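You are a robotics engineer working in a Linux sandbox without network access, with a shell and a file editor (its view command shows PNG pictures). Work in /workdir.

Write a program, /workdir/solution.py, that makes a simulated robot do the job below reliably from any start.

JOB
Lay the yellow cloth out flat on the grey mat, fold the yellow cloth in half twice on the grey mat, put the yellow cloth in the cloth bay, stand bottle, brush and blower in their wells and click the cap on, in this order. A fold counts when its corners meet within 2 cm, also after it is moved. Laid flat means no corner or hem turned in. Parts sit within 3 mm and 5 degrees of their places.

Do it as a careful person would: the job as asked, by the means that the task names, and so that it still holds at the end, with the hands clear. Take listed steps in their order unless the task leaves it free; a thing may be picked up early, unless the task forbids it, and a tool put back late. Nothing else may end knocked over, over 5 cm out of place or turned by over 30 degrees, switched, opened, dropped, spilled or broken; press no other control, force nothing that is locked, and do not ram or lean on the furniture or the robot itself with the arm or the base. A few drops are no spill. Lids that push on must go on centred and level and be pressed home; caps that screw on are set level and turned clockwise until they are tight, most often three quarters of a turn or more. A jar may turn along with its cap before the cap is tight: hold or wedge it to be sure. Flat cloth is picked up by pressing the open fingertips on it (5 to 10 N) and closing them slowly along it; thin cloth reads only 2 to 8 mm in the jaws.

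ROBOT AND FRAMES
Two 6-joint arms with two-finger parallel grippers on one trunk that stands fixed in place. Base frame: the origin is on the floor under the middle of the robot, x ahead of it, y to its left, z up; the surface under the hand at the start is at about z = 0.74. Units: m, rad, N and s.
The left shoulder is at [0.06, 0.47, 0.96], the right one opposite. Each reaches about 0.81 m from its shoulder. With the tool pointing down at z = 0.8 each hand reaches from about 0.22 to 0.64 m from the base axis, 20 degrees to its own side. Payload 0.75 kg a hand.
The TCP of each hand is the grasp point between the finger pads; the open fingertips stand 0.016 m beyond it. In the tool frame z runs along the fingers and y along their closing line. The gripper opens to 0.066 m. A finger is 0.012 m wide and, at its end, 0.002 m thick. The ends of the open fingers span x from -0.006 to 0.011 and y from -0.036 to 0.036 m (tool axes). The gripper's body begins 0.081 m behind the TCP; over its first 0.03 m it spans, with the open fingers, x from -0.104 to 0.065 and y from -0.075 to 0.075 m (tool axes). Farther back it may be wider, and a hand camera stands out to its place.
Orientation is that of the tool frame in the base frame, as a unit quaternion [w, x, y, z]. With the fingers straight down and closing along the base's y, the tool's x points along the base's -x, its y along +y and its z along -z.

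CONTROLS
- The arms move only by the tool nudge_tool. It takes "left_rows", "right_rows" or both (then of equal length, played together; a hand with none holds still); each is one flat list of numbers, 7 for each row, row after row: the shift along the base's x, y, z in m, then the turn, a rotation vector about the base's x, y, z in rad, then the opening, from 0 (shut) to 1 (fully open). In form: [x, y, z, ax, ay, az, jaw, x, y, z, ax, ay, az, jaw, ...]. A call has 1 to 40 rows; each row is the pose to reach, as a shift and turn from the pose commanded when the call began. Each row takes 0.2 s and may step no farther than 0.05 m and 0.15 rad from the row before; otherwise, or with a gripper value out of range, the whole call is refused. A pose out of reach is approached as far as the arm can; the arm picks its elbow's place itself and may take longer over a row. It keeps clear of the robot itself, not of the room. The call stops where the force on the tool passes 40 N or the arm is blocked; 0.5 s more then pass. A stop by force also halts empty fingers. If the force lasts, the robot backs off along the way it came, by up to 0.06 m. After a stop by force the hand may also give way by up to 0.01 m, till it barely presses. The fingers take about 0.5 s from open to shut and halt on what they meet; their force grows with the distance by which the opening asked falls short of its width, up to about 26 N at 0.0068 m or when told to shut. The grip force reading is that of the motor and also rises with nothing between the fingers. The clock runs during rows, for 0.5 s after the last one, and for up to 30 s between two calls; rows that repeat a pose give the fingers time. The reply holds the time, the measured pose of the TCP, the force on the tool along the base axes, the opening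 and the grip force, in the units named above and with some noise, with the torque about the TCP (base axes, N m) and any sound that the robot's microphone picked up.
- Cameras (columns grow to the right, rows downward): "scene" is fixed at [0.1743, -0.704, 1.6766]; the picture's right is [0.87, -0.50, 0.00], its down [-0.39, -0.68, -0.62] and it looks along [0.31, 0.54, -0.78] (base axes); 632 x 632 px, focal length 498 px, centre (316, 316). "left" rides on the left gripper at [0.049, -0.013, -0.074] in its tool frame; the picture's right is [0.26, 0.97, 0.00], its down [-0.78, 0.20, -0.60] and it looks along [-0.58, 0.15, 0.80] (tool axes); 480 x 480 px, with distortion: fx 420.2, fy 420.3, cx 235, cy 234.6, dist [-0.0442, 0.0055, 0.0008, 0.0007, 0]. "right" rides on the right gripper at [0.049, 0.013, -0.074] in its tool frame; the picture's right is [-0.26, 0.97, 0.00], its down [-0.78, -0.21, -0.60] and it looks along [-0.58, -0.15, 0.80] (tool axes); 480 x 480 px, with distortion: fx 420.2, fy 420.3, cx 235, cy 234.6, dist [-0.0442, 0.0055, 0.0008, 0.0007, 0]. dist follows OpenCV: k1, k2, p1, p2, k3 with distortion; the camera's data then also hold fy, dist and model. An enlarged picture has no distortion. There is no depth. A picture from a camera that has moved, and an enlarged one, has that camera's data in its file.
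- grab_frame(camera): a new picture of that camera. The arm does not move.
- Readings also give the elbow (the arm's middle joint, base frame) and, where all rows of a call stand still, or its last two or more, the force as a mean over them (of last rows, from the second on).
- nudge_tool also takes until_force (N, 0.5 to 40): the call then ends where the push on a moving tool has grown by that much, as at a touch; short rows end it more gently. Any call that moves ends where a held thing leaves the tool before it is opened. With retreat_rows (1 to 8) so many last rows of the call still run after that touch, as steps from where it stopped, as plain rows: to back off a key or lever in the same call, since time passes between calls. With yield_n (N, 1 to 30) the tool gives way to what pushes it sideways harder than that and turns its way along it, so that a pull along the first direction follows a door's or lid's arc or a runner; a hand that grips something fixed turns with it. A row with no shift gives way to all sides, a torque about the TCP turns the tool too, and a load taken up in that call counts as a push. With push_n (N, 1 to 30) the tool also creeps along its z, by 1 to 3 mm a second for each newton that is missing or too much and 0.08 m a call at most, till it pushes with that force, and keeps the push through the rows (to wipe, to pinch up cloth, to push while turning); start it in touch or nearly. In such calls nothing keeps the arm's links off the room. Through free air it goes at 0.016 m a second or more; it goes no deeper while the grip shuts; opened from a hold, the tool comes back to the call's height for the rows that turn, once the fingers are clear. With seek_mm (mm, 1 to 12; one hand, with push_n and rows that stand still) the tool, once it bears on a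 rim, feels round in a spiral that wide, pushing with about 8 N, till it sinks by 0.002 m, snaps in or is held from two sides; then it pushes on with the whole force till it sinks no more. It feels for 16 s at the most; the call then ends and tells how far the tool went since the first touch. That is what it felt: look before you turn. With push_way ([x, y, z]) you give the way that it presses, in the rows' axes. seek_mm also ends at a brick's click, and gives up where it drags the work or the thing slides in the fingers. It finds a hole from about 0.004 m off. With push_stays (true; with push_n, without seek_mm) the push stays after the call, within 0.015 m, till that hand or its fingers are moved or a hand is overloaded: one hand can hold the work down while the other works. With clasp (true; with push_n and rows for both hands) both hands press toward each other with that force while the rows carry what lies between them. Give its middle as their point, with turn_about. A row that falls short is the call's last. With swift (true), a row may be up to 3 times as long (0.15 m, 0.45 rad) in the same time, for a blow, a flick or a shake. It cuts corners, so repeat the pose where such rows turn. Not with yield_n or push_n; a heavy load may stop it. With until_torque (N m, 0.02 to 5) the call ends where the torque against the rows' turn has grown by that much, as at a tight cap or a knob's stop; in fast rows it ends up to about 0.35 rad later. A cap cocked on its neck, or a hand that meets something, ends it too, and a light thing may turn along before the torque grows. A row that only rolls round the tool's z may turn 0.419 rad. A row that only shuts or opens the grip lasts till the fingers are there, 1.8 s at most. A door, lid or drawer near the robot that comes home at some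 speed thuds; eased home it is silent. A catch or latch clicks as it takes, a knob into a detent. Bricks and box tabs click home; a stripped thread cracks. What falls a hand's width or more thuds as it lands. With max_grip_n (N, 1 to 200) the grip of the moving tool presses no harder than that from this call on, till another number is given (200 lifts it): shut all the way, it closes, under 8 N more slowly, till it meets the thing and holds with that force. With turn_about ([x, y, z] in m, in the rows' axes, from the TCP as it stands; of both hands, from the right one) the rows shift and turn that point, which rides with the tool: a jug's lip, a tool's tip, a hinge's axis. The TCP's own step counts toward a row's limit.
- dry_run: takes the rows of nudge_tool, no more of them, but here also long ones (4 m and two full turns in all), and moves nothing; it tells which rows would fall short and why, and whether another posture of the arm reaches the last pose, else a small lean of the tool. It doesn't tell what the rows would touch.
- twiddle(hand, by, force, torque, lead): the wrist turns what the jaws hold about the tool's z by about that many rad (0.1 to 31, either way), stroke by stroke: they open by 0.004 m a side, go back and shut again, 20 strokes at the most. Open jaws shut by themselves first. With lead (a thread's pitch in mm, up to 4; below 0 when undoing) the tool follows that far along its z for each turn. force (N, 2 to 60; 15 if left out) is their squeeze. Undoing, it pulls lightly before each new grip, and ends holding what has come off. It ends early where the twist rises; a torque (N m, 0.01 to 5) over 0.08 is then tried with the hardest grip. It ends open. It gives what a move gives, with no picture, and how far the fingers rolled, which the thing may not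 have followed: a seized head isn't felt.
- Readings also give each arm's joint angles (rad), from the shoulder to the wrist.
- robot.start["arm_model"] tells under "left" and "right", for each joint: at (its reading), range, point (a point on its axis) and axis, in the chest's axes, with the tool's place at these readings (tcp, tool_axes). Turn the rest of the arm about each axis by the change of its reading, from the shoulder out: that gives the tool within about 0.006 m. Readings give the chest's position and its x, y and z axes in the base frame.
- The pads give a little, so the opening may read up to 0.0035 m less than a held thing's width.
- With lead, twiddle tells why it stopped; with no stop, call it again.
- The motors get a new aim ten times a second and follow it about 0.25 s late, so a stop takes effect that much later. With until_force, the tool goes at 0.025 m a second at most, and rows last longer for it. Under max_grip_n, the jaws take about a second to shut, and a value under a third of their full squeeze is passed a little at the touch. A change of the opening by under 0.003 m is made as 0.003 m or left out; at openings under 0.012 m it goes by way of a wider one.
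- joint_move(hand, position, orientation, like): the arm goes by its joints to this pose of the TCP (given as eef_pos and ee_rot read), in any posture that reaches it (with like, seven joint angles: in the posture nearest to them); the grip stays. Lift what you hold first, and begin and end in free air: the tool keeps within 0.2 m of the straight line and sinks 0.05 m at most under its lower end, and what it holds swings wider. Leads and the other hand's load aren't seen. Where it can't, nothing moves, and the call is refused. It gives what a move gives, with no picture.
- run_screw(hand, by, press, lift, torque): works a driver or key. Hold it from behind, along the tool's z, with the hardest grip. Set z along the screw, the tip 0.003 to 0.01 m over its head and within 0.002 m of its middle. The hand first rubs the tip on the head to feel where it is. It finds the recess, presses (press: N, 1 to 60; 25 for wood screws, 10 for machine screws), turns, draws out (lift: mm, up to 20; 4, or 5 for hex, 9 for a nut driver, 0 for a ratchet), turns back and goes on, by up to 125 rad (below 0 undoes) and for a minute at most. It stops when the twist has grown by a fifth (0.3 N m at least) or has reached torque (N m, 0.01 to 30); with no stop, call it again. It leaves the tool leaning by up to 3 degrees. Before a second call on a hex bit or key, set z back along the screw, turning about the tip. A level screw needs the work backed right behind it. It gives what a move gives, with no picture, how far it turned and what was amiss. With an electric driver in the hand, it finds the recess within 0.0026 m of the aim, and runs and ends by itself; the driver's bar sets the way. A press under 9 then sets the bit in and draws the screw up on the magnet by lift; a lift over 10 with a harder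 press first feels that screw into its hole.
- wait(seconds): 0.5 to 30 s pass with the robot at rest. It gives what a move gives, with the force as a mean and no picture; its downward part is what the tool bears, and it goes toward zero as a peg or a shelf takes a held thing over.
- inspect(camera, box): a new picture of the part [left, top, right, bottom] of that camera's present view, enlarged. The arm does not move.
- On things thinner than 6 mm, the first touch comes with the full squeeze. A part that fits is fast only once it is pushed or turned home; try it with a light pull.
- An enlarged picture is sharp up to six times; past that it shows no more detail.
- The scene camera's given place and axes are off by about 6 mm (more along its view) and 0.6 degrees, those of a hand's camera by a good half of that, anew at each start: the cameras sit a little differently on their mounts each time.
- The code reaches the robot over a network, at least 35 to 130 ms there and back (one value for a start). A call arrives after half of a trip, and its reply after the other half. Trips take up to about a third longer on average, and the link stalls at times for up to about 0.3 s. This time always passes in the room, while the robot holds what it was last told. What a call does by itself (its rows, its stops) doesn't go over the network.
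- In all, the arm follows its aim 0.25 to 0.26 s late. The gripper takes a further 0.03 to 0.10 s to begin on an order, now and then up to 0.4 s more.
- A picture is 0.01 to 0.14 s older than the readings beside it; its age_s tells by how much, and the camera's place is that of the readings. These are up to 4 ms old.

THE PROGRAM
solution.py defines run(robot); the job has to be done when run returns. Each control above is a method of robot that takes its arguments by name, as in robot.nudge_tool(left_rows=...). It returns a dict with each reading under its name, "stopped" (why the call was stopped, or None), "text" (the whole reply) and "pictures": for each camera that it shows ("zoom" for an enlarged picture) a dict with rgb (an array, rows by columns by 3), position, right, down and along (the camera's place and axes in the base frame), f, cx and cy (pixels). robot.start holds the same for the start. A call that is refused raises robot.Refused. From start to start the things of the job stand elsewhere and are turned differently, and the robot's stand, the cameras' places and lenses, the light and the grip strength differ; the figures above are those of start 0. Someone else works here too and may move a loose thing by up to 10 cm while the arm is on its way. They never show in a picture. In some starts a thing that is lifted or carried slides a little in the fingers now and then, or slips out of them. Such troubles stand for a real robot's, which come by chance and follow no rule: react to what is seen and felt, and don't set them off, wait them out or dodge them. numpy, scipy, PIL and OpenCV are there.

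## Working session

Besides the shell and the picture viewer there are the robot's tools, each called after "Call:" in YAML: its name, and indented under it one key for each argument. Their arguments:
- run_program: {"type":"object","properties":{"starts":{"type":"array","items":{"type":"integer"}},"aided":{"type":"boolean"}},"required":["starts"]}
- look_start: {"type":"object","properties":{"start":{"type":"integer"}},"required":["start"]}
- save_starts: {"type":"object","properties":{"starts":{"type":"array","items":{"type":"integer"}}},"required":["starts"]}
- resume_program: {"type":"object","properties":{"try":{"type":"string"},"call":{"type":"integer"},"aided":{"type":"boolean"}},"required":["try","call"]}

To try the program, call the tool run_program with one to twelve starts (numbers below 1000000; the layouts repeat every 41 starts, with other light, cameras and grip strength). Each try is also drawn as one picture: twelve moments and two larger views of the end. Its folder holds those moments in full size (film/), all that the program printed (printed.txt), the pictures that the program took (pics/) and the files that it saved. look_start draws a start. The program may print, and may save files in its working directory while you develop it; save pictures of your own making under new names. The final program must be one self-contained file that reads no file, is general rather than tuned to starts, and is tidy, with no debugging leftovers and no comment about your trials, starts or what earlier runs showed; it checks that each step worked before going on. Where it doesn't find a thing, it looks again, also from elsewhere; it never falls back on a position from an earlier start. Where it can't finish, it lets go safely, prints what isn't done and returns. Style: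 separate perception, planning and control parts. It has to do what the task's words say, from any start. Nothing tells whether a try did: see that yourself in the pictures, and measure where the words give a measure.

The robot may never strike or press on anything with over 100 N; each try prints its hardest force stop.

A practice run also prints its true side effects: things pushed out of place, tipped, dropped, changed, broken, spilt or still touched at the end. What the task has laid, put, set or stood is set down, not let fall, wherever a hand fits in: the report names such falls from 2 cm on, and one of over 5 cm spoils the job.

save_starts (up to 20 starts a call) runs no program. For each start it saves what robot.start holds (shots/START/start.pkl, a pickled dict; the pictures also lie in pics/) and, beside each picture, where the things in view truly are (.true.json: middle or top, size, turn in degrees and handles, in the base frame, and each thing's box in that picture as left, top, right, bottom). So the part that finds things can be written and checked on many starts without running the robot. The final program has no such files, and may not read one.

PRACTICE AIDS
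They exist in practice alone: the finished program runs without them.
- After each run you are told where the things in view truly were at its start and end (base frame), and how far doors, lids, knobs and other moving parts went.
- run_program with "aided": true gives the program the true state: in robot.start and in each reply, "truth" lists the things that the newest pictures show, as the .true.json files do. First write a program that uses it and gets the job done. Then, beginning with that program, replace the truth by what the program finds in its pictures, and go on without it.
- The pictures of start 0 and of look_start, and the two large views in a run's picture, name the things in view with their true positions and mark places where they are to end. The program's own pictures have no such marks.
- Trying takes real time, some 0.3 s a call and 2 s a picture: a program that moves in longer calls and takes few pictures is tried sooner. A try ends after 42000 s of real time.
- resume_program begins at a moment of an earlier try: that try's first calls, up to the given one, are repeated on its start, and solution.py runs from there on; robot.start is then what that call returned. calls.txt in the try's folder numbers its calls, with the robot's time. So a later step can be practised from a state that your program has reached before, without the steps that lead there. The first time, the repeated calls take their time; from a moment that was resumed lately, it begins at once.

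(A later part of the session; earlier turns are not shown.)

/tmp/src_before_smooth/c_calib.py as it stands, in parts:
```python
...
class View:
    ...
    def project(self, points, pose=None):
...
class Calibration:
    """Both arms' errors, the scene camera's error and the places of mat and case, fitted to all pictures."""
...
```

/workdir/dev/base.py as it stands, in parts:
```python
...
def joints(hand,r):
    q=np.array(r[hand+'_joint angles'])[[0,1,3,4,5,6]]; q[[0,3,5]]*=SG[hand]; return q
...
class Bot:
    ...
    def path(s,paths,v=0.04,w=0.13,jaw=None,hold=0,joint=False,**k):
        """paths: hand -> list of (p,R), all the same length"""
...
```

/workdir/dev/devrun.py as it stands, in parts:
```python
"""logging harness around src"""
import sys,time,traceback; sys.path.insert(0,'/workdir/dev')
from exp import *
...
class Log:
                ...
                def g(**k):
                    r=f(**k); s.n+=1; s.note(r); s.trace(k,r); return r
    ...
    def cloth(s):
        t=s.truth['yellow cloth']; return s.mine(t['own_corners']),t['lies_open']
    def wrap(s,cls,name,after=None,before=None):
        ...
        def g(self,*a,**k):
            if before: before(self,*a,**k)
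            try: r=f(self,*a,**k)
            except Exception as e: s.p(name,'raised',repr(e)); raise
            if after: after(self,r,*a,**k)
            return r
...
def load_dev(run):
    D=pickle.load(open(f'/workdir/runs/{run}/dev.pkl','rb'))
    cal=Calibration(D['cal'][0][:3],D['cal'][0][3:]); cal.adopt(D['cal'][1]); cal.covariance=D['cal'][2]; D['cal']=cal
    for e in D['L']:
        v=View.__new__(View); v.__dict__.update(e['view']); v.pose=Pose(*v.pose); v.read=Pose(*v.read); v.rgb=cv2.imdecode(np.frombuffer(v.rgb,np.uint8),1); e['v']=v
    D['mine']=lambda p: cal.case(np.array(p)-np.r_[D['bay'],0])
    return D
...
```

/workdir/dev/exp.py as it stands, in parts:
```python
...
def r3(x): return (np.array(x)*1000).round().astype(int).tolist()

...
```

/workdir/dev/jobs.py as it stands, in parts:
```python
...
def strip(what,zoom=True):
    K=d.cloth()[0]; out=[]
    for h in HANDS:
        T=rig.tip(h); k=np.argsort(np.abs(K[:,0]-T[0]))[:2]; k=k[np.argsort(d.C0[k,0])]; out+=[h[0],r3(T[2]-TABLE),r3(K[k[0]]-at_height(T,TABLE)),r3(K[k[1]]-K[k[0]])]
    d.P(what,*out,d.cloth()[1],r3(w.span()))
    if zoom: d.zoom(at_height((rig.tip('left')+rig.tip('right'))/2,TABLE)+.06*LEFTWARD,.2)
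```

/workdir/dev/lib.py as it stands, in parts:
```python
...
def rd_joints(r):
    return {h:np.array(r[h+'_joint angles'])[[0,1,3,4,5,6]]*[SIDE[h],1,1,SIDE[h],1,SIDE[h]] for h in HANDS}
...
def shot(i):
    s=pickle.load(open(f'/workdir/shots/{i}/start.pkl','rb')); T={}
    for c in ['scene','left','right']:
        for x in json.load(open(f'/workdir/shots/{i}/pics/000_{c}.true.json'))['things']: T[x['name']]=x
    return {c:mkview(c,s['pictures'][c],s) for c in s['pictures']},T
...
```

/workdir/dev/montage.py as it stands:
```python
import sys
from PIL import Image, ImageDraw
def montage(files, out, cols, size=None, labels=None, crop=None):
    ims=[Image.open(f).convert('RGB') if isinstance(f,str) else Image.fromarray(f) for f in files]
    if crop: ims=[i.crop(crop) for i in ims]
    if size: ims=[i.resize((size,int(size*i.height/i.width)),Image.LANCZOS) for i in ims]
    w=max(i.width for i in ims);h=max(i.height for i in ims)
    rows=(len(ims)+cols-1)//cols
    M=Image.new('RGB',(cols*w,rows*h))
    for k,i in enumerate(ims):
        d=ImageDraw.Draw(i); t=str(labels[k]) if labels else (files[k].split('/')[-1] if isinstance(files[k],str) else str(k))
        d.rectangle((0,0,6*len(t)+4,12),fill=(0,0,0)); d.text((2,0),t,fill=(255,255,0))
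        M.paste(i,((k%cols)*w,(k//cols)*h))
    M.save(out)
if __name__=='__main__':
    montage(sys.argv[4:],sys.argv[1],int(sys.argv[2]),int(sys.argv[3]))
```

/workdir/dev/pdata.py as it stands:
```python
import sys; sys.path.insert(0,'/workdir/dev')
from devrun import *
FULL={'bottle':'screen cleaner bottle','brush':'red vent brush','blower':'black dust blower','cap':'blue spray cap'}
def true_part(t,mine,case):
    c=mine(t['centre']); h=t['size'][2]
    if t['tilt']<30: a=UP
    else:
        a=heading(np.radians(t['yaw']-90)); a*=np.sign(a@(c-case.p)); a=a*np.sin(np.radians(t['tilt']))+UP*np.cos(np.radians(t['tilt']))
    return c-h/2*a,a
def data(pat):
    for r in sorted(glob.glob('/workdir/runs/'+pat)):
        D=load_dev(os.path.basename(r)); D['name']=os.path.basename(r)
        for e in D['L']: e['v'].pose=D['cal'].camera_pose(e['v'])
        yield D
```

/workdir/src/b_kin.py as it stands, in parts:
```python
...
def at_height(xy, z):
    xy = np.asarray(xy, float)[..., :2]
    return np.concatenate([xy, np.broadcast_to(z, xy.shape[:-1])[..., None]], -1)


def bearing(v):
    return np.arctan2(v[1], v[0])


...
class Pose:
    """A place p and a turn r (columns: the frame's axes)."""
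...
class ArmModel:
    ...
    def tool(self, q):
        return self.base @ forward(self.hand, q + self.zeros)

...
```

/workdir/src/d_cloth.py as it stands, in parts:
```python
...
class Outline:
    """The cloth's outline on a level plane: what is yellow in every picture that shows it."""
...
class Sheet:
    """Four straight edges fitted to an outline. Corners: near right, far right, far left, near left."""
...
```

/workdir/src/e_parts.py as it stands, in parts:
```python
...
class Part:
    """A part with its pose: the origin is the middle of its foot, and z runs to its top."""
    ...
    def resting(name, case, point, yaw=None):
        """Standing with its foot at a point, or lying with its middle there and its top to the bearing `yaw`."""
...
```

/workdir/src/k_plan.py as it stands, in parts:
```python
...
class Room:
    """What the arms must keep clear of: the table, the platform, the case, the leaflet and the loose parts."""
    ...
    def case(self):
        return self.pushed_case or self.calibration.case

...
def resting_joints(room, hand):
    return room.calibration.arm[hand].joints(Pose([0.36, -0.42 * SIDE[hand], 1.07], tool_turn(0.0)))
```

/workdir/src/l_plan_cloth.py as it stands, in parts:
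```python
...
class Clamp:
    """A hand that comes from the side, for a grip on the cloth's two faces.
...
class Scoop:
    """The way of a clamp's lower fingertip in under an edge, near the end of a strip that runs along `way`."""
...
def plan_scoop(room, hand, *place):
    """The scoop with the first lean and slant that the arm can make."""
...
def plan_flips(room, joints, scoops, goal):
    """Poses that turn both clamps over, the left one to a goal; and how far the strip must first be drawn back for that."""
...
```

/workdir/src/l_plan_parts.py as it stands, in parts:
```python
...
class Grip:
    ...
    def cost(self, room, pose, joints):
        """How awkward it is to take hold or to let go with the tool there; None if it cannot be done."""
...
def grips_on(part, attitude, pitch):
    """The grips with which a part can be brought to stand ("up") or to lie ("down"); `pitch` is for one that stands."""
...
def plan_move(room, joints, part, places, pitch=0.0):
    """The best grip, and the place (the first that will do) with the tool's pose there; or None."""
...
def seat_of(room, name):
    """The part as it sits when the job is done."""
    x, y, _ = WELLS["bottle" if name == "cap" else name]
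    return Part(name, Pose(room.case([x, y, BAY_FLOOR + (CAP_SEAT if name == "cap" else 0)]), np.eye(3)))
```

```bash
cd /workdir/dev; cat > t_flip.py <<'E'
import sys; sys.path.insert(0,'/workdir/dev')
from devrun import *
for run in sys.argv[1:]:
    D=load_dev(run.replace('_','_start')); cal=D['cal']; ev=[e for e in D['events'] if e['kind']=='fold']
    far=ev[0]['far'] if ev else None
    print(run)
    for e in D['L']:
        if e['stage']=='f2':
            K=D['mine'](e['truth']['yellow cloth']['own_corners']); v=e['v']
            if far is None: far=np.argsort(K[:,0])[2:]
            near=[k for k in range(4) if k not in far]
            print(' ',e['n'],round(e['clock']),v.camera,'far',r3(K[far].mean(0)),'near',r3(K[near].mean(0)),[r3(cal.arm[h].tool(v.joints[h])(TIP)) for h in HANDS])
E
python t_flip.py 076_188 062_111 062_119 062_121 2>&1 | cut -c1-150; sed -n 78,84p ../runs/076_start188/trace.txt | cut -c1-200; grep -n -A45 "^class View" ../src/c_calib.py
```

```text
076_188
  55 298 right far [607, 14, 753] near [295, 23, 748] [[327, 33, 793], [321, -39, 789]]
  67 312 left far [604, 15, 752] near [296, 21, 750] [[314, 8, 749], [326, -2, 745]]
  71 315 left far [604, 15, 752] near [296, 22, 750] [[314, 9, 749], [321, -33, 790]]
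  73 320 right far [604, 15, 752] near [296, 23, 750] [[314, 10, 749], [315, -129, 797]]
  82 337 left far [607, 12, 752] near [611, 13, 771] [[600, 3, 760], [581, -112, 769]]
  84 338 left far [595, 14, 752] near [599, 13, 767] [[588, 3, 757], [566, -110, 759]]
  86 340 left far [581, 17, 751] near [584, 15, 767] [[574, 5, 756], [555, -111, 763]]
  88 341 left far [569, 18, 751] near [572, 16, 766] [[561, 6, 756], [540, -109, 761]]
  90 342 left far [568, 18, 751] near [571, 16, 766] [[560, 6, 755], [542, -107, 764]]
  97 352 left far [547, 49, 742] near [554, 59, 745] [[522, 46, 797], [537, -173, 835]]
  99 358 right far [547, 49, 742] near [554, 59, 745] [[522, 46, 799], [510, -391, 948]]
  101 367 left far [547, 49, 742] near [554, 59, 745] [[412, 27, 901], [386, -146, 880]]
  102 367 right far [547, 49, 742] near [554, 59, 745] [[412, 27, 901], [386, -146, 880]]
  104 369 left far [547, 49, 742] near [554, 59, 745] [[331, 71, 911], [385, -146, 880]]
  105 369 scene far [547, 49, 742] near [554, 59, 745] [[331, 71, 911], [385, -146, 880]]
  106 369 left far [547, 49, 742] near [554, 59, 745] [[331, 71, 911], [385, -146, 880]]
  107 369 right far [547, 49, 742] near [554, 59, 745] [[331, 71, 911], [385, -146, 880]]
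062_111
  202 343 right far [607, -16, 748] near [289, -11, 748] [[319, 4, 789], [316, -70, 786]]
  214 360 left far [607, -16, 748] near [298, -8, 754] [[312, -18, 747], [320, -33, 745]]
  218 363 left far [607, -16, 748] near [300, -4, 753] [[315, -16, 747], [317, -65, 789]]
  220 368 right far [607, -16, 748] near [300, -4, 753] [[314, -15, 747], [312, -143, 797]]
  229 383 left far [597, -24, 748] near [539, -26, 832] [[532, -31, 814], [531, -131, 821]]
  230 383 right far [597, -24, 748] near [539, -26, 832] [[532, -31, 814], [531, -131, 821]]
  234 388 left far [594, -22, 747] near [583, -32, 764] [[571, -43, 751], [569, -144, 761]]
  241 397 left far [594, -19, 742] near [593, -20, 748] [[545, 1, 805], [567, -211, 829]]
  243 403 right far [594, -19, 742] near [593, -20, 748] [[544, 1, 807], [513, -480, 949]]
  245 411 left far [594, -19, 742] near [593, -20, 748] [[408, 7, 900], [376, -169, 882]]
  246 411 right far [594, -19, 742] near [593, -20, 748] [[408, 7, 900], [376, -169, 882]]
  247 411 scene far [594, -19, 742] near [593, -20, 748] [[408, 7, 900], [376, -169, 882]]
  248 411 left far [594, -19, 742] near [593, -20, 748] [[408, 7, 900], [376, -169, 882]]
  249 411 right far [594, -19, 742] near [593, -20, 748] [[408, 7, 900], [376, -169, 882]]
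062_119
  175 309 right far [599, -12, 744] near [285, -7, 742] [[312, 5, 791], [315, -67, 787]]
  188 325 left far [594, -12, 744] near [289, -7, 760] [[306, -23, 750], [314, -37, 744]]
  192 329 left far [594, -12, 744] near [289, -6, 760] [[306, -22, 750], [311, -66, 794]]
  194 334 right far [594, -12, 744] near [289, -6, 760] [[306, -22, 750], [305, -150, 794]]
  203 350 left far [581, -20, 744] near [528, -36, 837] [[526, -43, 814], [525, -142, 818]]
  204 350 right far [581, -20, 744] near [528, -36, 837] [[526, -43, 814], [525, -142, 818]]
  208 354 left far [578, -18, 742] near [568, -34, 773] [[559, -45, 752], [555, -144, 761]]
  215 363 left far [570, -9, 742] near [575, -8, 750] [[527, -5, 803], [556, -209, 835]]
  217 370 right far [570, -9, 742] near [575, -8, 750] [[527, -4, 804], [462, -480, 950]]
  219 378 left far [570, -9, 742] near [575, -8, 750] [[403, 7, 900], [371, -170, 880]]
  220 378 right far [570, -9, 742] near [575, -8, 750] [[403, 7, 900], [371, -170, 880]]
  221 378 scene far [570, -9, 742] near [575, -8, 750] [[403, 7, 900], [371, -170, 880]]
  222 378 left far [570, -9, 742] near [575, -8, 750] [[403, 7, 900], [371, -170, 880]]
  223 378 right far [570, -9, 742] near [575, -8, 750] [[403, 7, 900], [371, -170, 880]]
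062_121
  213 349 right far [597, -13, 752] near [282, -5, 746] [[310, 9, 788], [313, -66, 785]]
  225 364 left far [591, -10, 752] near [288, -8, 753] [[307, -20, 751], [313, -38, 745]]
  229 368 left far [591, -10, 752] near [289, -6, 752] [[307, -19, 750], [311, -64, 793]]
  231 372 right far [591, -10, 752] near [289, -5, 752] [[306, -18, 750], [306, -152, 796]]
  240 383 right far [591, -10, 752] near [290, -4, 752] [[307, -18, 751], [307, -153, 797]]
  249 394 right far [591, -10, 752] near [290, -5, 752] [[307, -19, 751], [306, -153, 797]]
  258 410 left far [574, -12, 752] near [541, -34, 830] [[527, -39, 814], [530, -150, 823]]
  259 410 right far [574, -12, 752] near [541, -34, 830] [[527, -39, 814], [530, -150, 823]]
  263 415 left far [570, -9, 751] near [576, -25, 764] [[558, -38, 754], [563, -147, 761]]
  270 424 left far [572, -8, 748] near [584, -13, 747] [[531, 6, 804], [565, -211, 836]]
  272 430 right far [572, -8, 748] near [584, -13, 747] [[530, 6, 806], [460, -477, 951]]
  274 439 left far [572, -8, 748] near [584, -13, 747] [[401, 10, 897], [370, -166, 876]]
  275 439 right far [572, -8, 748] near [584, -13, 747] [[401, 10, 897], [370, -166, 876]]
  276 439 scene far [572, -8, 748] near [584, -13, 747] [[401, 10, 897], [370, -166, 876]]
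  277 439 left far [572, -8, 748] near [584, -13, 747] [[401, 10, 897], [370, -166, 876]]
  278 439 right far [572, -8, 748] near [584, -13, 747] [[401, 10, 897], [370, -166, 876]]
117 383.0 {'right_rows': 6} ('l', [486, -4, 760], [-5, 7, 10], 0.0) ('r', [427, -94, 769], [-7, -7, 6], 0.0477) 
118 384.2 {'right_rows': 3} ('l', [486, -4, 760], [-7, 6, 9], 0.0) ('r', [436, -81, 773], [-8, -8, 6], 0.0477) 
119 386.1 {'right_rows': 6} ('l', [486, -4, 760], [-5, 6, 10], 0.0) ('r', [430, -91, 762], [2, 3, 3], 0.0042) 
121 388.2 {'left_rows': 7} ('l', [466, 22, 825], [11, -13, -5], 0.0) ('r', [429, -92, 762], [0, 1, 4], 0.0042) 
123 396.1 {'right_rows': 35} ('l', [466, 23, 827], [8, -9, -4], 0.0) ('r', [417, -472, 775], [-9, 3, 5], 0.004) 
124 397.1 {'right_rows': 2} ('l', [466, 23, 827], [7, -9, -4], 0.0) ('r', [414, -478, 774], [-2, 2, -7], 0.023) 
125 398.9 {'right_rows': 6} ('l', [466, 23, 828], [8, -7, -4], 0.0) ('r', [410, -502, 823], [-2, 2, -8], 0.023) 
26:class View:
27-    """A picture with its camera. `pose` is the camera's true pose as far as it is known."""
28-
29-    def __init__(self, camera, picture, joints, opening):
30-        self.camera, self.rgb, self.joints, self.opening = camera, picture["rgb"], joints, opening
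31-        axes = np.column_stack([picture["right"], picture["down"], picture["along"]])
32-        self.read = Pose(picture["position"], Rotation.from_matrix(axes).as_matrix())
33-        self.pose = self.read
34-        self.focal = np.array([picture["f"], picture.get("fy", picture["f"])], float)
35-        self.centre = np.array([picture["cx"], picture["cy"]], float)
36-        self.dist = np.array(picture.get("dist", np.zeros(5)), float)
37-        self.size = np.array(self.rgb.shape[1::-1])
38-
39-    def colours(self, blur=0.7):
40-        logs = np.log(cv2.GaussianBlur(self.rgb.astype(np.float32), (0, 0), blur) + 4)
41-        return np.dstack([logs[..., 0] - logs[..., 1], logs[..., 2] - logs[..., 1], logs[..., 1]])
42-
43-    def project(self, points, pose=None):
44-        pose = pose or self.pose
45-        local = (np.asarray(points) - pose.p) @ pose.r
46-        xy = np.clip(local[..., :2] / np.maximum(local[..., 2:], 1e-3), -2, 2)
47-        x, y, k = xy[..., 0], xy[..., 1], self.dist
48-        r2 = x * x + y * y
49-        gain = 1 + r2 * (k[0] + r2 * (k[1] + r2 * k[4]))
50-        return self.centre + self.focal * np.stack([x * gain + 2 * k[2] * x * y + k[3] * (r2 + 2 * x * x),
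51-                                                    y * gain + k[2] * (r2 + 2 * y * y) + 2 * k[3] * x * y], -1)
52-
53-    def rays(self, pixels):
54-        pixels = np.asarray(pixels, float)
55-        matrix = np.array([[self.focal[0], 0, self.centre[0]], [0, self.focal[1], self.centre[1]], [0, 0, 1]])
56-        xy = cv2.undistortPoints(pixels.reshape(-1, 1, 2), matrix, self.dist).reshape(pixels.shape)
57-        return unit(at_height(xy, 1.0) @ self.pose.r.T)
58-
59-    def on_plane(self, pixels, z):
60-        rays = self.rays(pixels)
61-        return self.pose.p + rays * ((z - self.pose.p[2]) / np.minimum(rays[..., 2], -1e-3))[..., None]
62-
63-    def shows(self, points, margin=0):
64-        pixels = self.project(points)
65-        ahead = (np.asarray(points) - self.pose.p) @ self.pose.r[:, 2] > 0.03
66-        return ahead & np.all((pixels >= margin) & (pixels <= self.size - 1 - margin), -1)
67-
68-    def edge_normals(self, points, tangents, pose=None):
69-        pixels = self.project(points, pose)
70-        along = unit(self.project(points + 1e-3 * unit(tangents), pose) - pixels)
71-        return pixels, np.column_stack([-along[:, 1], along[:, 0]])
```

```bash
cd /workdir; grep -H -E "F2 max|BAY max" runs/062_*/log.txt | sed 's/runs\///; s/\/log.txt:/ /' | cut -c1-150; sed -n '/def fold_second/,/def pinch_edge/p' src_062/n_cloth.py; grep -A22 "^def far_corner" src_062/d_cloth.py; cd dev; python seq.py /tmp/a.png 4 440 062_111:383:389 062_119:350:355 062_121:410:416
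```

```text
062_start102 [227 375] F2 max 21 near-far [0, -2, 13] sheet [155, 163, 169, 153] 9 excess 14 227
062_start102 [255 413] BAY max 20 [62, 82, 762] outline [-89, -79] [77, 89] excess 14 255
062_start111 [246 411] F2 max 13 near-far [-1, -1, 6] sheet [162, 165, 155, 154] 8 excess 12 246
062_start111 [274 450] BAY max 21 [80, 84, 758] outline [-84, -74] [85, 97] excess 17 274
062_start119 [220 378] F2 max 16 near-far [5, 0, 8] sheet [162, 161, 157, 155] 9 excess 13 220
062_start119 [248 417] BAY max 15 [75, 79, 757] outline [-75, -80] [81, 84] excess 14 248
062_start121 [275 439] F2 max 17 near-far [11, -7, -1] sheet [170, 166, 148, 156] 13 excess 18 275
062_start121 [313 492] BAY max 31 [84, 70, 763] outline [-69, -89] [109, 83] excess 26 313
062_start83 [242 376] F2 max 38 near-far [13, -26, 11] sheet [161, 182, 156, 153] 16 excess 29 242
062_start83 [270 413] BAY max 49 [77, 67, 760] outline [-76, -100] [93, 88] excess 46 270
062_start84 [308 424] F2 max 17 near-far [3, 2, 8] sheet [153, 166, 174, 155] 9 excess 19 308
062_start84 [335 462] BAY max 10 [79, 81, 756] outline [-79, -72] [82, 88] excess 5 335
062_start85 [235 373] F2 max 35 near-far [19, -17, 3] sheet [162, 173, 146, 154] 12 excess 20 235
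062_start85 [263 410] BAY max 51 [67, 74, 761] outline [-78, -90] [90, 93] excess 41 263
062_start88 [243 358] F2 max 18 near-far [3, -4, 10] sheet [156, 167, 158, 155] 7 excess 14 243
062_start88 [270 394] BAY max 34 [74, 84, 762] outline [-78, -80] [84, 103] excess 32 270
062_start91 [278 426] F2 max 29 near-far [9, -10, 9] sheet [159, 178, 167, 152] 11 excess 25 278
062_start91 [306 465] BAY max 32 [64, 82, 759] outline [-86, -81] [84, 91] excess 15 306
    def fold_second(self, outline):
        """Turn the strip's near end over on to its far end, with a clamp on each side."""
        rig, strip = self.rig, Sheet(outline)
        way, across = strip.ahead, strip.across
        goal = outline.corner(strip.corners[2], way, across)
        goal = strip.corners[2] if goal is None else goal
        left, corner = self.clamp_corner(strip)
        tail = at_height(corner - rig.tip("left"), 0)
        right = Scoop(strip.corners[0] + 0.024 * way, across, way, 0.036, 0.03, slant=0.0)
        self.pinch_edge("right", right.edge, across, right.opening / JAW_SPAN)
        apart = (rig.tip("left") - rig.tip("right")) @ across
        rig.glide({"left": [rig.tool("left").shifted(0.008 * UP + 0.004 * across)],
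                   "right": [plan_lean_over(self.room, "right", rig.tip("right") + 0.012 * UP - self.taut * across, right)]}, 0.06)
        far = at_height(goal + (tail @ way + self.beyond) * way - (tail @ across - self.wider) * across, TABLE + self.high)
        line = rig.tip("right") - rig.tip("left")
        for back in np.arange(0, 0.04, 0.012):
            tips = {"left": far - back * way}
            tips["right"] = at_height(tips["left"] + (line @ across + 0.002) * across - (line @ way) * way, TABLE + 0.022)
            joints = {hand: rig.arm(hand).joints(rig.tool(hand).shifted(-back * way), rig.joints[hand]) for hand in HANDS}
            flips = {hand: joints[hand] is not None and plan_flip(self.room, hand, joints[hand], tips[hand], scoop)
                     for hand, scoop in zip(HANDS, (left, right))}
            if all(flips.values()):
                break
        else:
            raise Failed("the strip's far end is out of reach")
        self.v.update(back=back, tail=tail @ np.column_stack([way, across]), apart=apart, goal=goal - strip.corners[2])
        if back:
            rig.shift({hand: [-back * way] for hand in HANDS}, 0.05)
        rig.glide({hand: poses[:13] for hand, poses in flips.items()}, 0.1)
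        moved = self.creep(outline, goal, strip, back)
        for share in (1, 0.6, 0.3, 0):
            lasts = {hand: [pose.shifted(share * moved) for pose in poses[13:]] for hand, poses in flips.items()}
            if all(straight_path(rig.arm(hand), rig.joints[hand], poses) is not None for hand, poses in lasts.items()):
                break
        self.v.update(share=share * 0.001)
        rig.glide(lasts, 0.06)
        rig.settle({hand: poses[-1] for hand, poses in lasts.items()}, 0.0015, 2)
        if not all(self.grips(hand) for hand in HANDS):
            raise Failed("the cloth slipped out")
        self.let_out(left, right)
        self.middle = strip.centre + CLOTH_SIDE / 4 * way

    def creep(self, outline, corner, strip, back):
        """How much more than usual the strip's far corner has crept since the outline was seen, but for being drawn back."""
        view, way, across = self.rig.look("left"), strip.ahead, strip.across
        edge, drawn = corner - 0.055 * across, (back + 0.008) * way
        offsets = outline.offset(edge, way, 0.035), Outline([view], self.calibration, TABLE + 0.004).offset(edge - drawn, way, 0.035)
        aside = side_offset(view, corner - drawn, way, across)
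        return (0 if None in offsets else offsets[1] - offsets[0]) * way + (0 if aside is None else aside + 0.006) * across

    def let_out(self, left, right):
        """Let the folded side go first, then the corners."""
        self.slip_out("right", right, 0.022)
        self.slip_out("left", left, 0.004)
        self.rig.shift({hand: [0.028 * UP + share * left.inward for share in (0, -0.01, -0.02)] for hand in HANDS}, 0.06)
        self.rig.withdraw(HANDS, 0.03)

    def slip_out(self, hand, scoop, rise):
        """Open a clamp a little, and draw it out sideways."""
        del self.held[hand]
        self.slide_jaws({hand: -scoop.inward}, 0.25, 3)
        self.rig.shift({hand: [rise * UP - (scoop.depth + 0.016) * unit(at_height(self.rig.tool(hand).r[:, 2], 0))]}, 0.04)

    def pinch_edge(self, hand, edge, inward, jaw):
7
```

View /tmp/a.png

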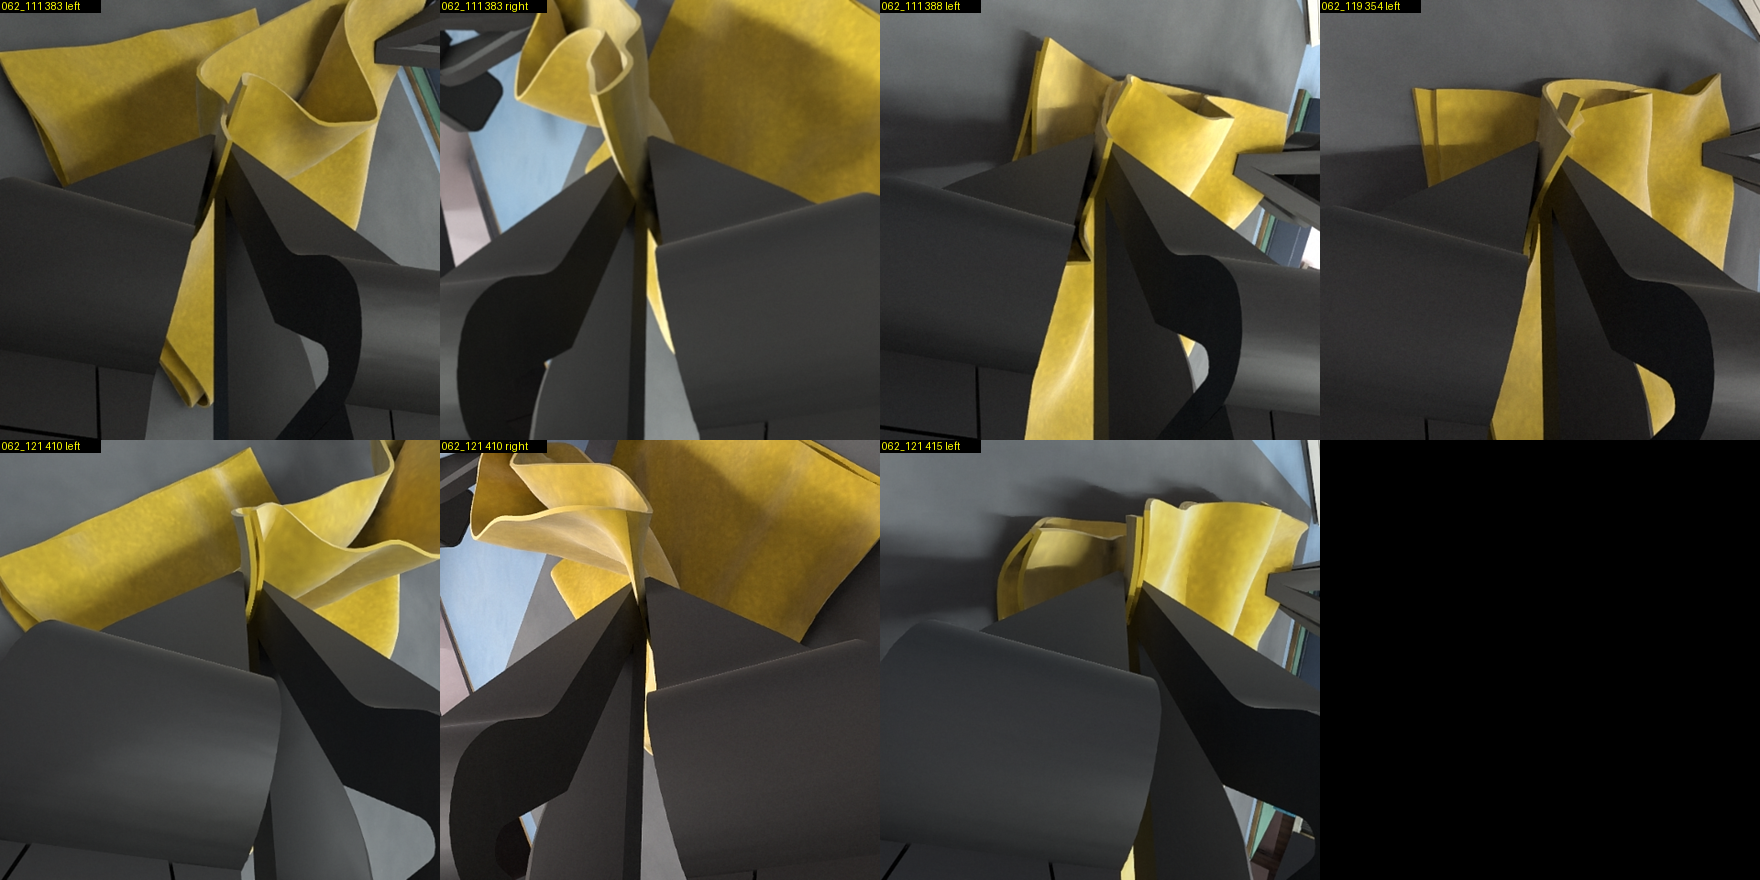

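```bash
cd /workdir/dev; sed -n 52,62p ../runs/076_start188/trace.txt | cut -c1-150; cat > t_flip2.py <<'E'
import sys; sys.path.insert(0,'/workdir/dev')
from devrun import *
D=load_dev('076_start188'); cal=D['cal']; room=Room(cal); room.leaflet,room.leaflet_half=Pose(*D['leaflet']),LEAFLET_HALF+.02
C={c.get('n'):c for c in pickle.load(open('/workdir/runs/076_start188/calls.pkl','rb'))}
e=[e for e in D['events'] if e['kind']=='fold'][0]; o=Outline.__new__(Outline); o.points,o.known=e['points'],e['known']; strip=Sheet(o); way,across=strip.ahead,strip.across
J=rd_joints(C[79]['r']); print([r3(cal.arm[h].tool(J[h])(TIP)) for h in HANDS],r3(strip.corners))
left=plan_scoop(room,'left',strip.corners[3]+.029*way,-across,way,.03,.014); right=Scoop(strip.corners[0]+.024*way,across,way,.036,.03,slant=0.)
over=.012*way+.02*across
back,flips=plan_flips(room,J,{'left':left,'right':right},strip.corners[2]-.008*way-over); print('back',back,left.slant,left.lean)
v=[e['v'] for e in D['L'] if e['n']==82][0]; mount=cal.arm['left'].tool(v.joints['left']).inv()@v.pose
c=at_height(strip.corners[2]-(back+.005)*way-.005*across,TABLE+.005)
for k,P in enumerate(flips['left']):
    cl=Clamp.of('left',P); print(k+1,r3(P(TIP)),np.round([cl.azimuth,cl.lean,cl.roll],2),v.project(np.array([c,c-.03*across,c-.03*way]),P@mount).round().tolist())
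E
python t_flip2.py
```

```text
77 324.8 {'right_rows': 3, 'push_n': 6.0, 'push_way': [0, 0, -1]} ('l', [323, 20, 760], [2, -4, 3], 0.0026) ('r', [312, -113, 757], [-11, -14, 19], 0.
78 327.2 {'right_rows': 9} ('l', [323, 20, 760], [2, -3, 3], 0.0026) ('r', [306, -96, 752], [6, 8, 0], 0.0026) 
79 329.4 {'left_rows': 8, 'right_rows': 8} ('l', [323, 27, 762], [6, -8, -8], 0.0026) ('r', [295, -103, 762], [3, 2, 4], 0.0019) 
80 334.6 {'left_rows': 22, 'right_rows': 22} ('l', [558, 17, 820], [-9, 7, 5], 0.0024) ('r', [518, -114, 808], [-14, -5, 6], 0.0019) 
81 336.8 {'left_rows': 8, 'right_rows': 8} ('l', [590, 13, 766], [-8, 5, 7], 0.0026) ('r', [553, -115, 764], [-16, -6, 6], 0.0019) 
83 338.3 {'left_rows': 4, 'right_rows': 4} ('l', [578, 14, 763], [9, -6, -8], 0.0026) ('r', [538, -113, 755], [17, 7, -9], 0.0019) 
85 339.6 {'left_rows': 3, 'right_rows': 3} ('l', [564, 16, 762], [8, -6, -8], 0.0026) ('r', [526, -113, 760], [16, 7, -8], 0.0019) 
87 341.0 {'left_rows': 3, 'right_rows': 3} ('l', [552, 17, 762], [7, -6, -6], 0.0026) ('r', [510, -112, 759], [15, 6, -9], 0.0019) 
89 342.2 {'left_rows': 2, 'right_rows': 2} ('l', [551, 16, 762], [-2, 3, 7], 0.0026) ('r', [512, -110, 762], [-6, -3, -3], 0.0019) 
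91 344.2 {'right_rows': 4} ('l', [551, 16, 761], [-4, 5, 7], 0.0026) ('r', [514, -108, 764], [-2, -1, -6], 0.017) 
92 346.3 {'right_rows': 7} ('l', [551, 16, 761], [-3, 5, 8], 0.0026) ('r', [510, -152, 787], [14, 6, -8], 0.017) 
[[314, 18, 751], [317, -100, 754]] [[291, -129, 740], [607, -136, 740], [624, 26, 740], [296, 23, 740]]
back 0.0 0.15 0.8
1 [319, 18, 764] [-1.81  0.83  1.79] [[109.0, 636.0], [83.0, 589.0], [120.0, 618.0]]
2 [331, 17, 787] [-1.77  0.88  1.98] [[38.0, 581.0], [20.0, 532.0], [56.0, 563.0]]
3 [350, 16, 813] [-1.71  0.94  2.17] [[-7.0, 512.0], [-17.0, 462.0], [19.0, 496.0]]
4 [374, 16, 841] [-1.64  1.01  2.34] [[-26.0, 445.0], [-28.0, 395.0], [7.0, 433.0]]
5 [400, 15, 866] [-1.56  1.07  2.5 ] [[-26.0, 390.0], [-20.0, 341.0], [11.0, 384.0]]
6 [425, 14, 885] [-1.48  1.12  2.65] [[-19.0, 351.0], [-5.0, 304.0], [22.0, 353.0]]
7 [447, 13, 898] [-1.42  1.15  2.77] [[-14.0, 327.0], [6.0, 282.0], [29.0, 335.0]]
8 [458, 12, 903] [-1.38  1.17  2.86] [[-18.0, 313.0], [7.0, 270.0], [25.0, 325.0]]
9 [470, 12, 898] [-1.34  1.17  2.94] [[-27.0, 291.0], [3.0, 249.0], [18.0, 308.0]]
10 [491, 11, 886] [-1.28  1.16  3.07] [[-29.0, 252.0], [8.0, 212.0], [17.0, 277.0]]
11 [516, 10, 867] [-1.2   1.13 -3.07] [[-22.0, 207.0], [27.0, 170.0], [26.0, 245.0]]
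12 [543, 9, 842] [-1.12  1.09 -2.91] [[-1.0, 164.0], [60.0, 133.0], [45.0, 218.0]]
13 [567, 9, 815] [-1.05  1.04 -2.73] [[33.0, 130.0], [107.0, 109.0], [74.0, 204.0]]
14 [586, 8, 789] [-0.99  1.   -2.55] [[78.0, 108.0], [163.0, 102.0], [108.0, 206.0]]
15 [598, 7, 767] [-0.95  0.96 -2.36] [[131.0, 99.0], [218.0, 109.0], [142.0, 218.0]]
16 [602, 7, 754] [-0.94  0.95 -2.15] [[176.0, 90.0], [255.0, 119.0], [163.0, 222.0]]
```

```bash
cd /workdir; grep -n -E "cap|blower|case" runs/073_start171/log.txt | tail -22 | cut -c1-200; cat dev/t_pplan.py | head -30; sed -n 75,155p src/k_plan.py
```

```text
139:[374 671] case ([0, 0], [0, -1])
148:[402 714] case ([0, 0], [0, -1])
160:[418 741] case ([0, 0], [0, -1])
165:[435 760] gripped case ([0, 0], [0, -1]) [4.5, -1.0, 49.5] err [-0.2, -0.8, 0.4] tilt 0 seen 0.0
167:[438 766] in hand case ([0, 1], [0, -1]) [4.5, -1.3, 50.0] err [-0.0, -0.1, -0.2] tilt 0 seen 0.3
168:[440 768] in hand case ([0, 0], [0, -1]) [4.5, -1.3, 50.0] err [0.3, -0.2, 0.6] tilt 0 seen 0.3
169:[448 774] in hand case ([0, 1], [0, -1]) [4.2, -0.9, 50.0] err [0.4, 0.5, 0.2] tilt 0 seen 0.0
173:[462 793] gripped case ([0, 0], [0, -1]) [2.8, -0.2, 45.9] err [0.4, -0.2, -0.7] tilt 0 seen 0.8
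175:[465 798] in hand case ([0, 0], [0, -1]) [2.6, 0.6, 45.7] err [0.6, -0.8, 0.1] tilt 0 seen 0.8
176:[467 800] in hand case ([0, 0], [0, -1]) [2.3, 0.7, 46.0] err [0.2, -0.7, -0.1] tilt 1 seen 0.1
177:[476 806] in hand case ([0, -1], [-1, -1]) [1.7, 1.1, 45.9] err [0.9, -0.5, -1.1] tilt 0 seen 0.7
180:[482 815] examined blower [-145, -116] err [-0.0, -0.3, -0.0] tilt 0 seen 0.1
181:[490 825] gripped case ([1, 0], [-1, -1]) [3.7, 0.2, 45.6] err [0.5, 0.5, -0.2] tilt 0 seen 0.6
182:[491 827] picked blower pitch 0.0 opening 0.0319 4.8 held [4, 0, 46]
183:[493 830] in hand case ([1, 0], [-1, -1]) [2.8, -0.2, 50.3] err [-0.1, -1.1, -0.8] tilt 1 seen 0.7
184:[495 832] in hand case ([0, 0], [-1, -1]) [2.4, -0.4, 50.6] err [0.2, -0.7, -0.9] tilt 1 seen 0.7
185:[503 838] in hand case ([1, 0], [-1, -1]) [1.6, 0.0, 50.4] err [-0.1, -0.4, -0.6] tilt 1 seen 0.0
186:[505 841] let go blower [128, -60, 751]
187:[507 844] sits blower True true [-0.5, -1.2, 0.0] 0
188:[509 846] examined cap [-144, 30] err [0.3, 0.1, -0.3] tilt 0 seen 0.2
189:[511 850] case ([1, 0], [-1, -1])
190:[513 852] examined cap [-144, 30] err [0.3, 0.0, -0.3] tilt 0 seen 0.2
from pdata import *
import lib
lib.is_bare=lambda s,p:True
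for i in map(int,sys.argv[1].split(',')) if len(sys.argv)>1 else range(41):
    V,T=shot(i); bay=np.array(T['cloth bay']['top'][:2]); cal=Calibration(np.r_[bay+[.012,.35],0],np.r_[bay,0]); room=Room(cal)
    room.leaflet=Pose([bay[0]+.2,0,0],np.eye(3)); room.leaflet_half=.23
    for n,f in FULL.items():
        if f in T: room.parts[n]=part_of(n,T[f],np.array,cal.case)
    J={h:resting_joints(room,h) for h in HANDS}; out=[]; t0=time.time()
    yaws=tuple(np.array([0.5, -0.5, 0.25, -0.25, 0.0]) * np.pi)
    def do(part,places,tag):
        p=plan_move(room,J,part,places)
        if p is None: return None
        g,pl,pose=p; c1,c2=g.cost(room,g.pose,J),g.cost(room,pose,J); del room.parts[part.name]
        held=g.pose.inv()@part.pose; load=np.column_stack([held(part.hull()),np.zeros(len(part.hull()))]); arm=cal.arm['right']
        q0=arm.joints(g.pose.shifted((BAY_FLOOR+LIFT-part.bottom)*UP)); q1=arm.joints(pose.shifted(LIFT*UP))
        path=next(free_paths(room,'right',q0,q1,2*part.radius,load),None) if q0 is not None else None
        hi=max(arm.tool(q)(load[:,:3])[:,2].min() for q in path)-TABLE if path is not None else -1
        room.parts[part.name]=pl; out.append('%s%s(%.2f %.1f %.1f h%.0f%s)'%(part.name[:3],tag,g.pitch,c1,c2,hi*1000,' @%s'%r3(cal.case.inv()(pl.middle)[:2]) if tag!='=' else '')); return pl
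    def park(part): return do(part,parking_places(room,part,[])[:8],'^') or do(part,parking_places(room,part,[],yaws)[:20],'_')
    for n in list(room.parts):
        for _ in range(3):
            if in_the_way(room,room.parts[n]) and not park(room.parts[n]): out.append('FAIL '+n); break
    out.append('|')
    for n in [n for n in PROFILES if n in room.parts]:
        for _ in range(3):
            if not room.parts[n].upright and not park(room.parts[n]): out.append('FAIL '+n); break
        if not do(room.parts[n],[seat_of(room,n)],'='): out.append('FAIL seat '+n)
    print(i,'%.0fs'%(time.time()-t0),*out)
        return q if self.clearance(hand, q, opening, **options) >= margin else None


def straight_path(arm, q, poses, counts=None):
    """Joint readings that take the tool from q along straight lines through the poses, or None."""
    path, last = [q], arm.tool(q)
    for k, pose in enumerate(poses):
        count = counts[k] if counts else steps_between(last, pose)
        for t in np.arange(1, count + 1) / count:
            q = arm.joints(last.towards(pose, t), path[-1])
            if q is None or np.abs(q - path[-1]).max() > 0.6:
                return None
            path.append(q)
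        last = pose


def steps_between(a, b):
    shift, turn = a.gap(b)
    return int(max(shift / 0.015, turn / 0.06)) + 1


def joint_path(q, goal):
    return np.linspace(q, goal, int(np.abs(goal - q).max() / 0.04) + 2)


def stretch_paths(paths):
    """Resample the hands' paths to one length."""
    count = max(len(path) for path in paths.values())
    return {hand: resample(path, np.linspace(0, len(path) - 1, count)) for hand, path in paths.items()}


def resample(path, places):
    return np.column_stack([np.interp(places, np.arange(len(path)), column) for column in np.transpose(path)])


def free_paths(room, hand, q, goal, opening, load=None):
    """Paths from q to the goal's joints that keep clear of the room, the shortest first."""
    arm = room.calibration.arm[hand]
    ends = [room.clearance(hand, end, opening, load=load) for end in (q, goal)]
    low = min(arm.tool(end).p[2] for end in (q, goal))
    for height in (0.0, 0.87, 0.93, 1.0, 1.07, 1.14):
        legs = []
        for end in (q, goal):
            pose = arm.tool(end)
            inward = unit(at_height(SHOULDER[hand] - pose.p, 0)) * max(0, height - pose.p[2])
            options = (straight_path(arm, end, [Pose(at_height(pose.p + share * inward, max(pose.p[2], height)), pose.r)])
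                       for share in (0, 0.3, 0.7))
            legs.append(next((leg for leg in options if leg is not None), None))
        if legs[0] is None or legs[1] is None:
            continue
        across = joint_path(legs[0][-1], legs[1][-1])
        tight = [(legs[0], min(ends[0], 0.02) - 0.004), (across, min(*ends, 0.035) - 0.003),
                 (legs[1], min(ends[1], 0.02) - 0.004)]
        if (all(room.clearance(hand, step, opening, load=load) >= margin for leg, margin in tight for step in leg)
                and all(arm.tool(step).p[2] >= max(min(low, 0.9) - 0.01, 0.83) for step in across)):
            yield np.vstack([legs[0], across[1:], legs[1][-2::-1]])


def looking_pose(hand, target, turn, distance):
    """The tool pose with this turn whose camera has the target in the free middle of its picture."""
    mount = CAMERA_MOUNT[hand]
    sight = turn @ mount.r @ unit([-0.03 * SIDE[hand], -0.14, 1])
    return Pose(target - distance * sight - turn @ mount.p, turn)


def plan_view(room, hand, target, distance, joints=None, swing=0.0, tilt=-0.3, roll=0.0, load=None):
    """Joint readings from which the hand's camera sees the target, as nearly as asked as the arm can; or None."""
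    options = sorted(((abs(more) + 0.6 * abs(turn) + 5 * nearer, more, turn, nearer) for nearer in (0, 0.06, 0.12)
                      for more in (0, -0.15, 0.15, 0.3, 0.45, 0.6, 0.8, 1.0) for turn in (0, 0.4, -0.4, 0.9, -0.9)))
    for _, more, turn, nearer in options:
        facing = bearing(target - SHOULDER[hand]) + swing + turn
        pose = looking_pose(hand, target, tool_turn(facing, tilt + more, roll), max(distance - nearer, 0.17))
        q = room.admits(hand, pose, JAW_SPAN, 0.035, joints, load=load)
        if q is not None and pose.p[2] > TABLE + 0.06:
            return q
    return None


def resting_joints(room, hand):
    return room.calibration.arm[hand].joints(Pose([0.36, -0.42 * SIDE[hand], 1.07], tool_turn(0.0)))
```

```bash
cd /workdir/dev; cat > t_cap.py <<'E'
from pdata import *
import lib
i=7; V,T=shot(i); bay=np.array(T['cloth bay']['top'][:2]); cal=Calibration(np.r_[bay+[.012,.35],0],np.r_[bay,0]); room=Room(cal)
print(T.get('leaflet')); 
room.bay_filled=True
for n in WELLS: room.parts[n]=seat_of(room,n)
J={h:resting_joints(room,h) for h in HANDS}
for dx in (.2,.17,.16,.15):
    room.leaflet=cal.mat@Pose([dx,0,0],np.eye(3)); room.leaflet_half=.23
    cap=Part.resting('cap',cal.case,cal.case([-.144,.03,0]),None); room.parts['cap']=cap
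    for pitch in (0,.3):
        G=grips_on(cap,'up',pitch); ok=[g for g in G if g.cost(room,g.pose,J) is not None]
        S=grips_on(seat_of(room,'cap'),'up',pitch); ok2=[g for g in S if g.cost(room,g.pose,J) is not None]
        print(dx,pitch,len(G),len(ok),len(ok2),[round(bearing(g.side),1) for g in ok2])
    print(plan_move(room,J,cap,[seat_of(room,'cap')]) is not None)
E
python t_cap.py; head -2 ../runs/073_start171/log.txt | cut -c1-200; grep -h "leaflet" ../runs/0*_start7/printed.txt ../runs/0*_start7/log.txt ../runs/0*_start48/log.txt ../runs/0*_start89/log.txt ../runs/0*_start130/log.txt 2>/dev/null| cut -c1-150 | head; tail -8 ../runs/073_start171/printed.txt | cut -c1-200
```

```text
None
0.2 0 24 22 12 [np.float64(1.8), np.float64(2.1), np.float64(2.4), np.float64(2.6), np.float64(2.9), np.float64(3.1), np.float64(-2.6), np.float64(-2.4), np.float64(-2.1), np.float64(-1.8), np.float64(-1.6), np.float64(-1.3)]
0.2 0.3 48 17 23 [np.float64(2.1), np.float64(2.1), np.float64(2.4), np.float64(2.4), np.float64(2.6), np.float64(2.6), np.float64(2.9), np.float64(2.9), np.float64(3.1), np.float64(3.1), np.float64(-2.9), np.float64(-2.6), np.float64(-2.6), np.float64(-2.4), np.float64(-2.4), np.float64(-2.1), np.float64(-2.1), np.float64(-1.8), np.float64(-1.8), np.float64(-1.6), np.float64(-1.6), np.float64(-1.3), np.float64(-1.3)]
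True
0.17 0 24 22 12 [np.float64(1.8), np.float64(2.1), np.float64(2.4), np.float64(2.6), np.float64(2.9), np.float64(3.1), np.float64(-2.6), np.float64(-2.4), np.float64(-2.1), np.float64(-1.8), np.float64(-1.6), np.float64(-1.3)]
0.17 0.3 48 17 23 [np.float64(2.1), np.float64(2.1), np.float64(2.4), np.float64(2.4), np.float64(2.6), np.float64(2.6), np.float64(2.9), np.float64(2.9), np.float64(3.1), np.float64(3.1), np.float64(-2.9), np.float64(-2.6), np.float64(-2.6), np.float64(-2.4), np.float64(-2.4), np.float64(-2.1), np.float64(-2.1), np.float64(-1.8), np.float64(-1.8), np.float64(-1.6), np.float64(-1.6), np.float64(-1.3), np.float64(-1.3)]
True
0.16 0 24 22 12 [np.float64(1.8), np.float64(2.1), np.float64(2.4), np.float64(2.6), np.float64(2.9), np.float64(3.1), np.float64(-2.6), np.float64(-2.4), np.float64(-2.1), np.float64(-1.8), np.float64(-1.6), np.float64(-1.3)]
0.16 0.3 48 17 23 [np.float64(2.1), np.float64(2.1), np.float64(2.4), np.float64(2.4), np.float64(2.6), np.float64(2.6), np.float64(2.9), np.float64(2.9), np.float64(3.1), np.float64(3.1), np.float64(-2.9), np.float64(-2.6), np.float64(-2.6), np.float64(-2.4), np.float64(-2.4), np.float64(-2.1), np.float64(-2.1), np.float64(-1.8), np.float64(-1.8), np.float64(-1.6), np.float64(-1.6), np.float64(-1.3), np.float64(-1.3)]
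True
0.15 0 24 22 12 [np.float64(1.8), np.float64(2.1), np.float64(2.4), np.float64(2.6), np.float64(2.9), np.float64(3.1), np.float64(-2.6), np.float64(-2.4), np.float64(-2.1), np.float64(-1.8), np.float64(-1.6), np.float64(-1.3)]
0.15 0.3 48 17 23 [np.float64(2.1), np.float64(2.1), np.float64(2.4), np.float64(2.4), np.float64(2.6), np.float64(2.6), np.float64(2.9), np.float64(2.9), np.float64(3.1), np.float64(3.1), np.float64(-2.9), np.float64(-2.6), np.float64(-2.6), np.float64(-2.4), np.float64(-2.4), np.float64(-2.1), np.float64(-2.1), np.float64(-1.8), np.float64(-1.8), np.float64(-1.6), np.float64(-1.6), np.float64(-1.3), np.float64(-1.3)]
True
[19 32] doubt [(0.9), (0.5)] 15 15 leaflet [250, 45, 0] -7
[21 43] examined bottle [-166, 81] err [0.1, 0.1, 0.3] tilt 0 seen 0.2
[12 16] doubt [np.float64(1.1), np.float64(1.1)] leaflet ([250, 45, 0], -8)
[12 16] doubt [(1.1), (1.1)] leaflet ([250, 45, 0], -8)
[12 16] doubt [(1.1), (1.1)] leaflet ([250, 45, 0], -8)
[19 32] doubt [(0.9), (0.6)] 15 15 leaflet [250, 45, 0] -8
[19 32] doubt [(0.9), (0.6)] 15 15 leaflet [249, 45, 0] -8
[19 32] doubt [(0.9), (0.6)] 15 15 leaflet [250, 45, 0] -8
[19 32] doubt [(0.9), (0.6)] 15 15 leaflet [250, 45, 0] -7
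[19 32] doubt [(0.9), (0.5)] 15 15 leaflet [250, 40, 0] -7
[745] BAY max 19 [52, 76, 758] outline [-90, -88] [86, 82] excess 10 422
[781] sits bottle True true [-0.7, -0.1, -0.2] 0
[812] sits brush True true [-1.6, 1.8, 0.0] 0
[844] sits blower True true [-0.5, -1.2, 0.0] 0
seating the cap: the cap is out of reach
seating the cap: the cap is out of reach
[852] TIME UP parts
real 6035
```

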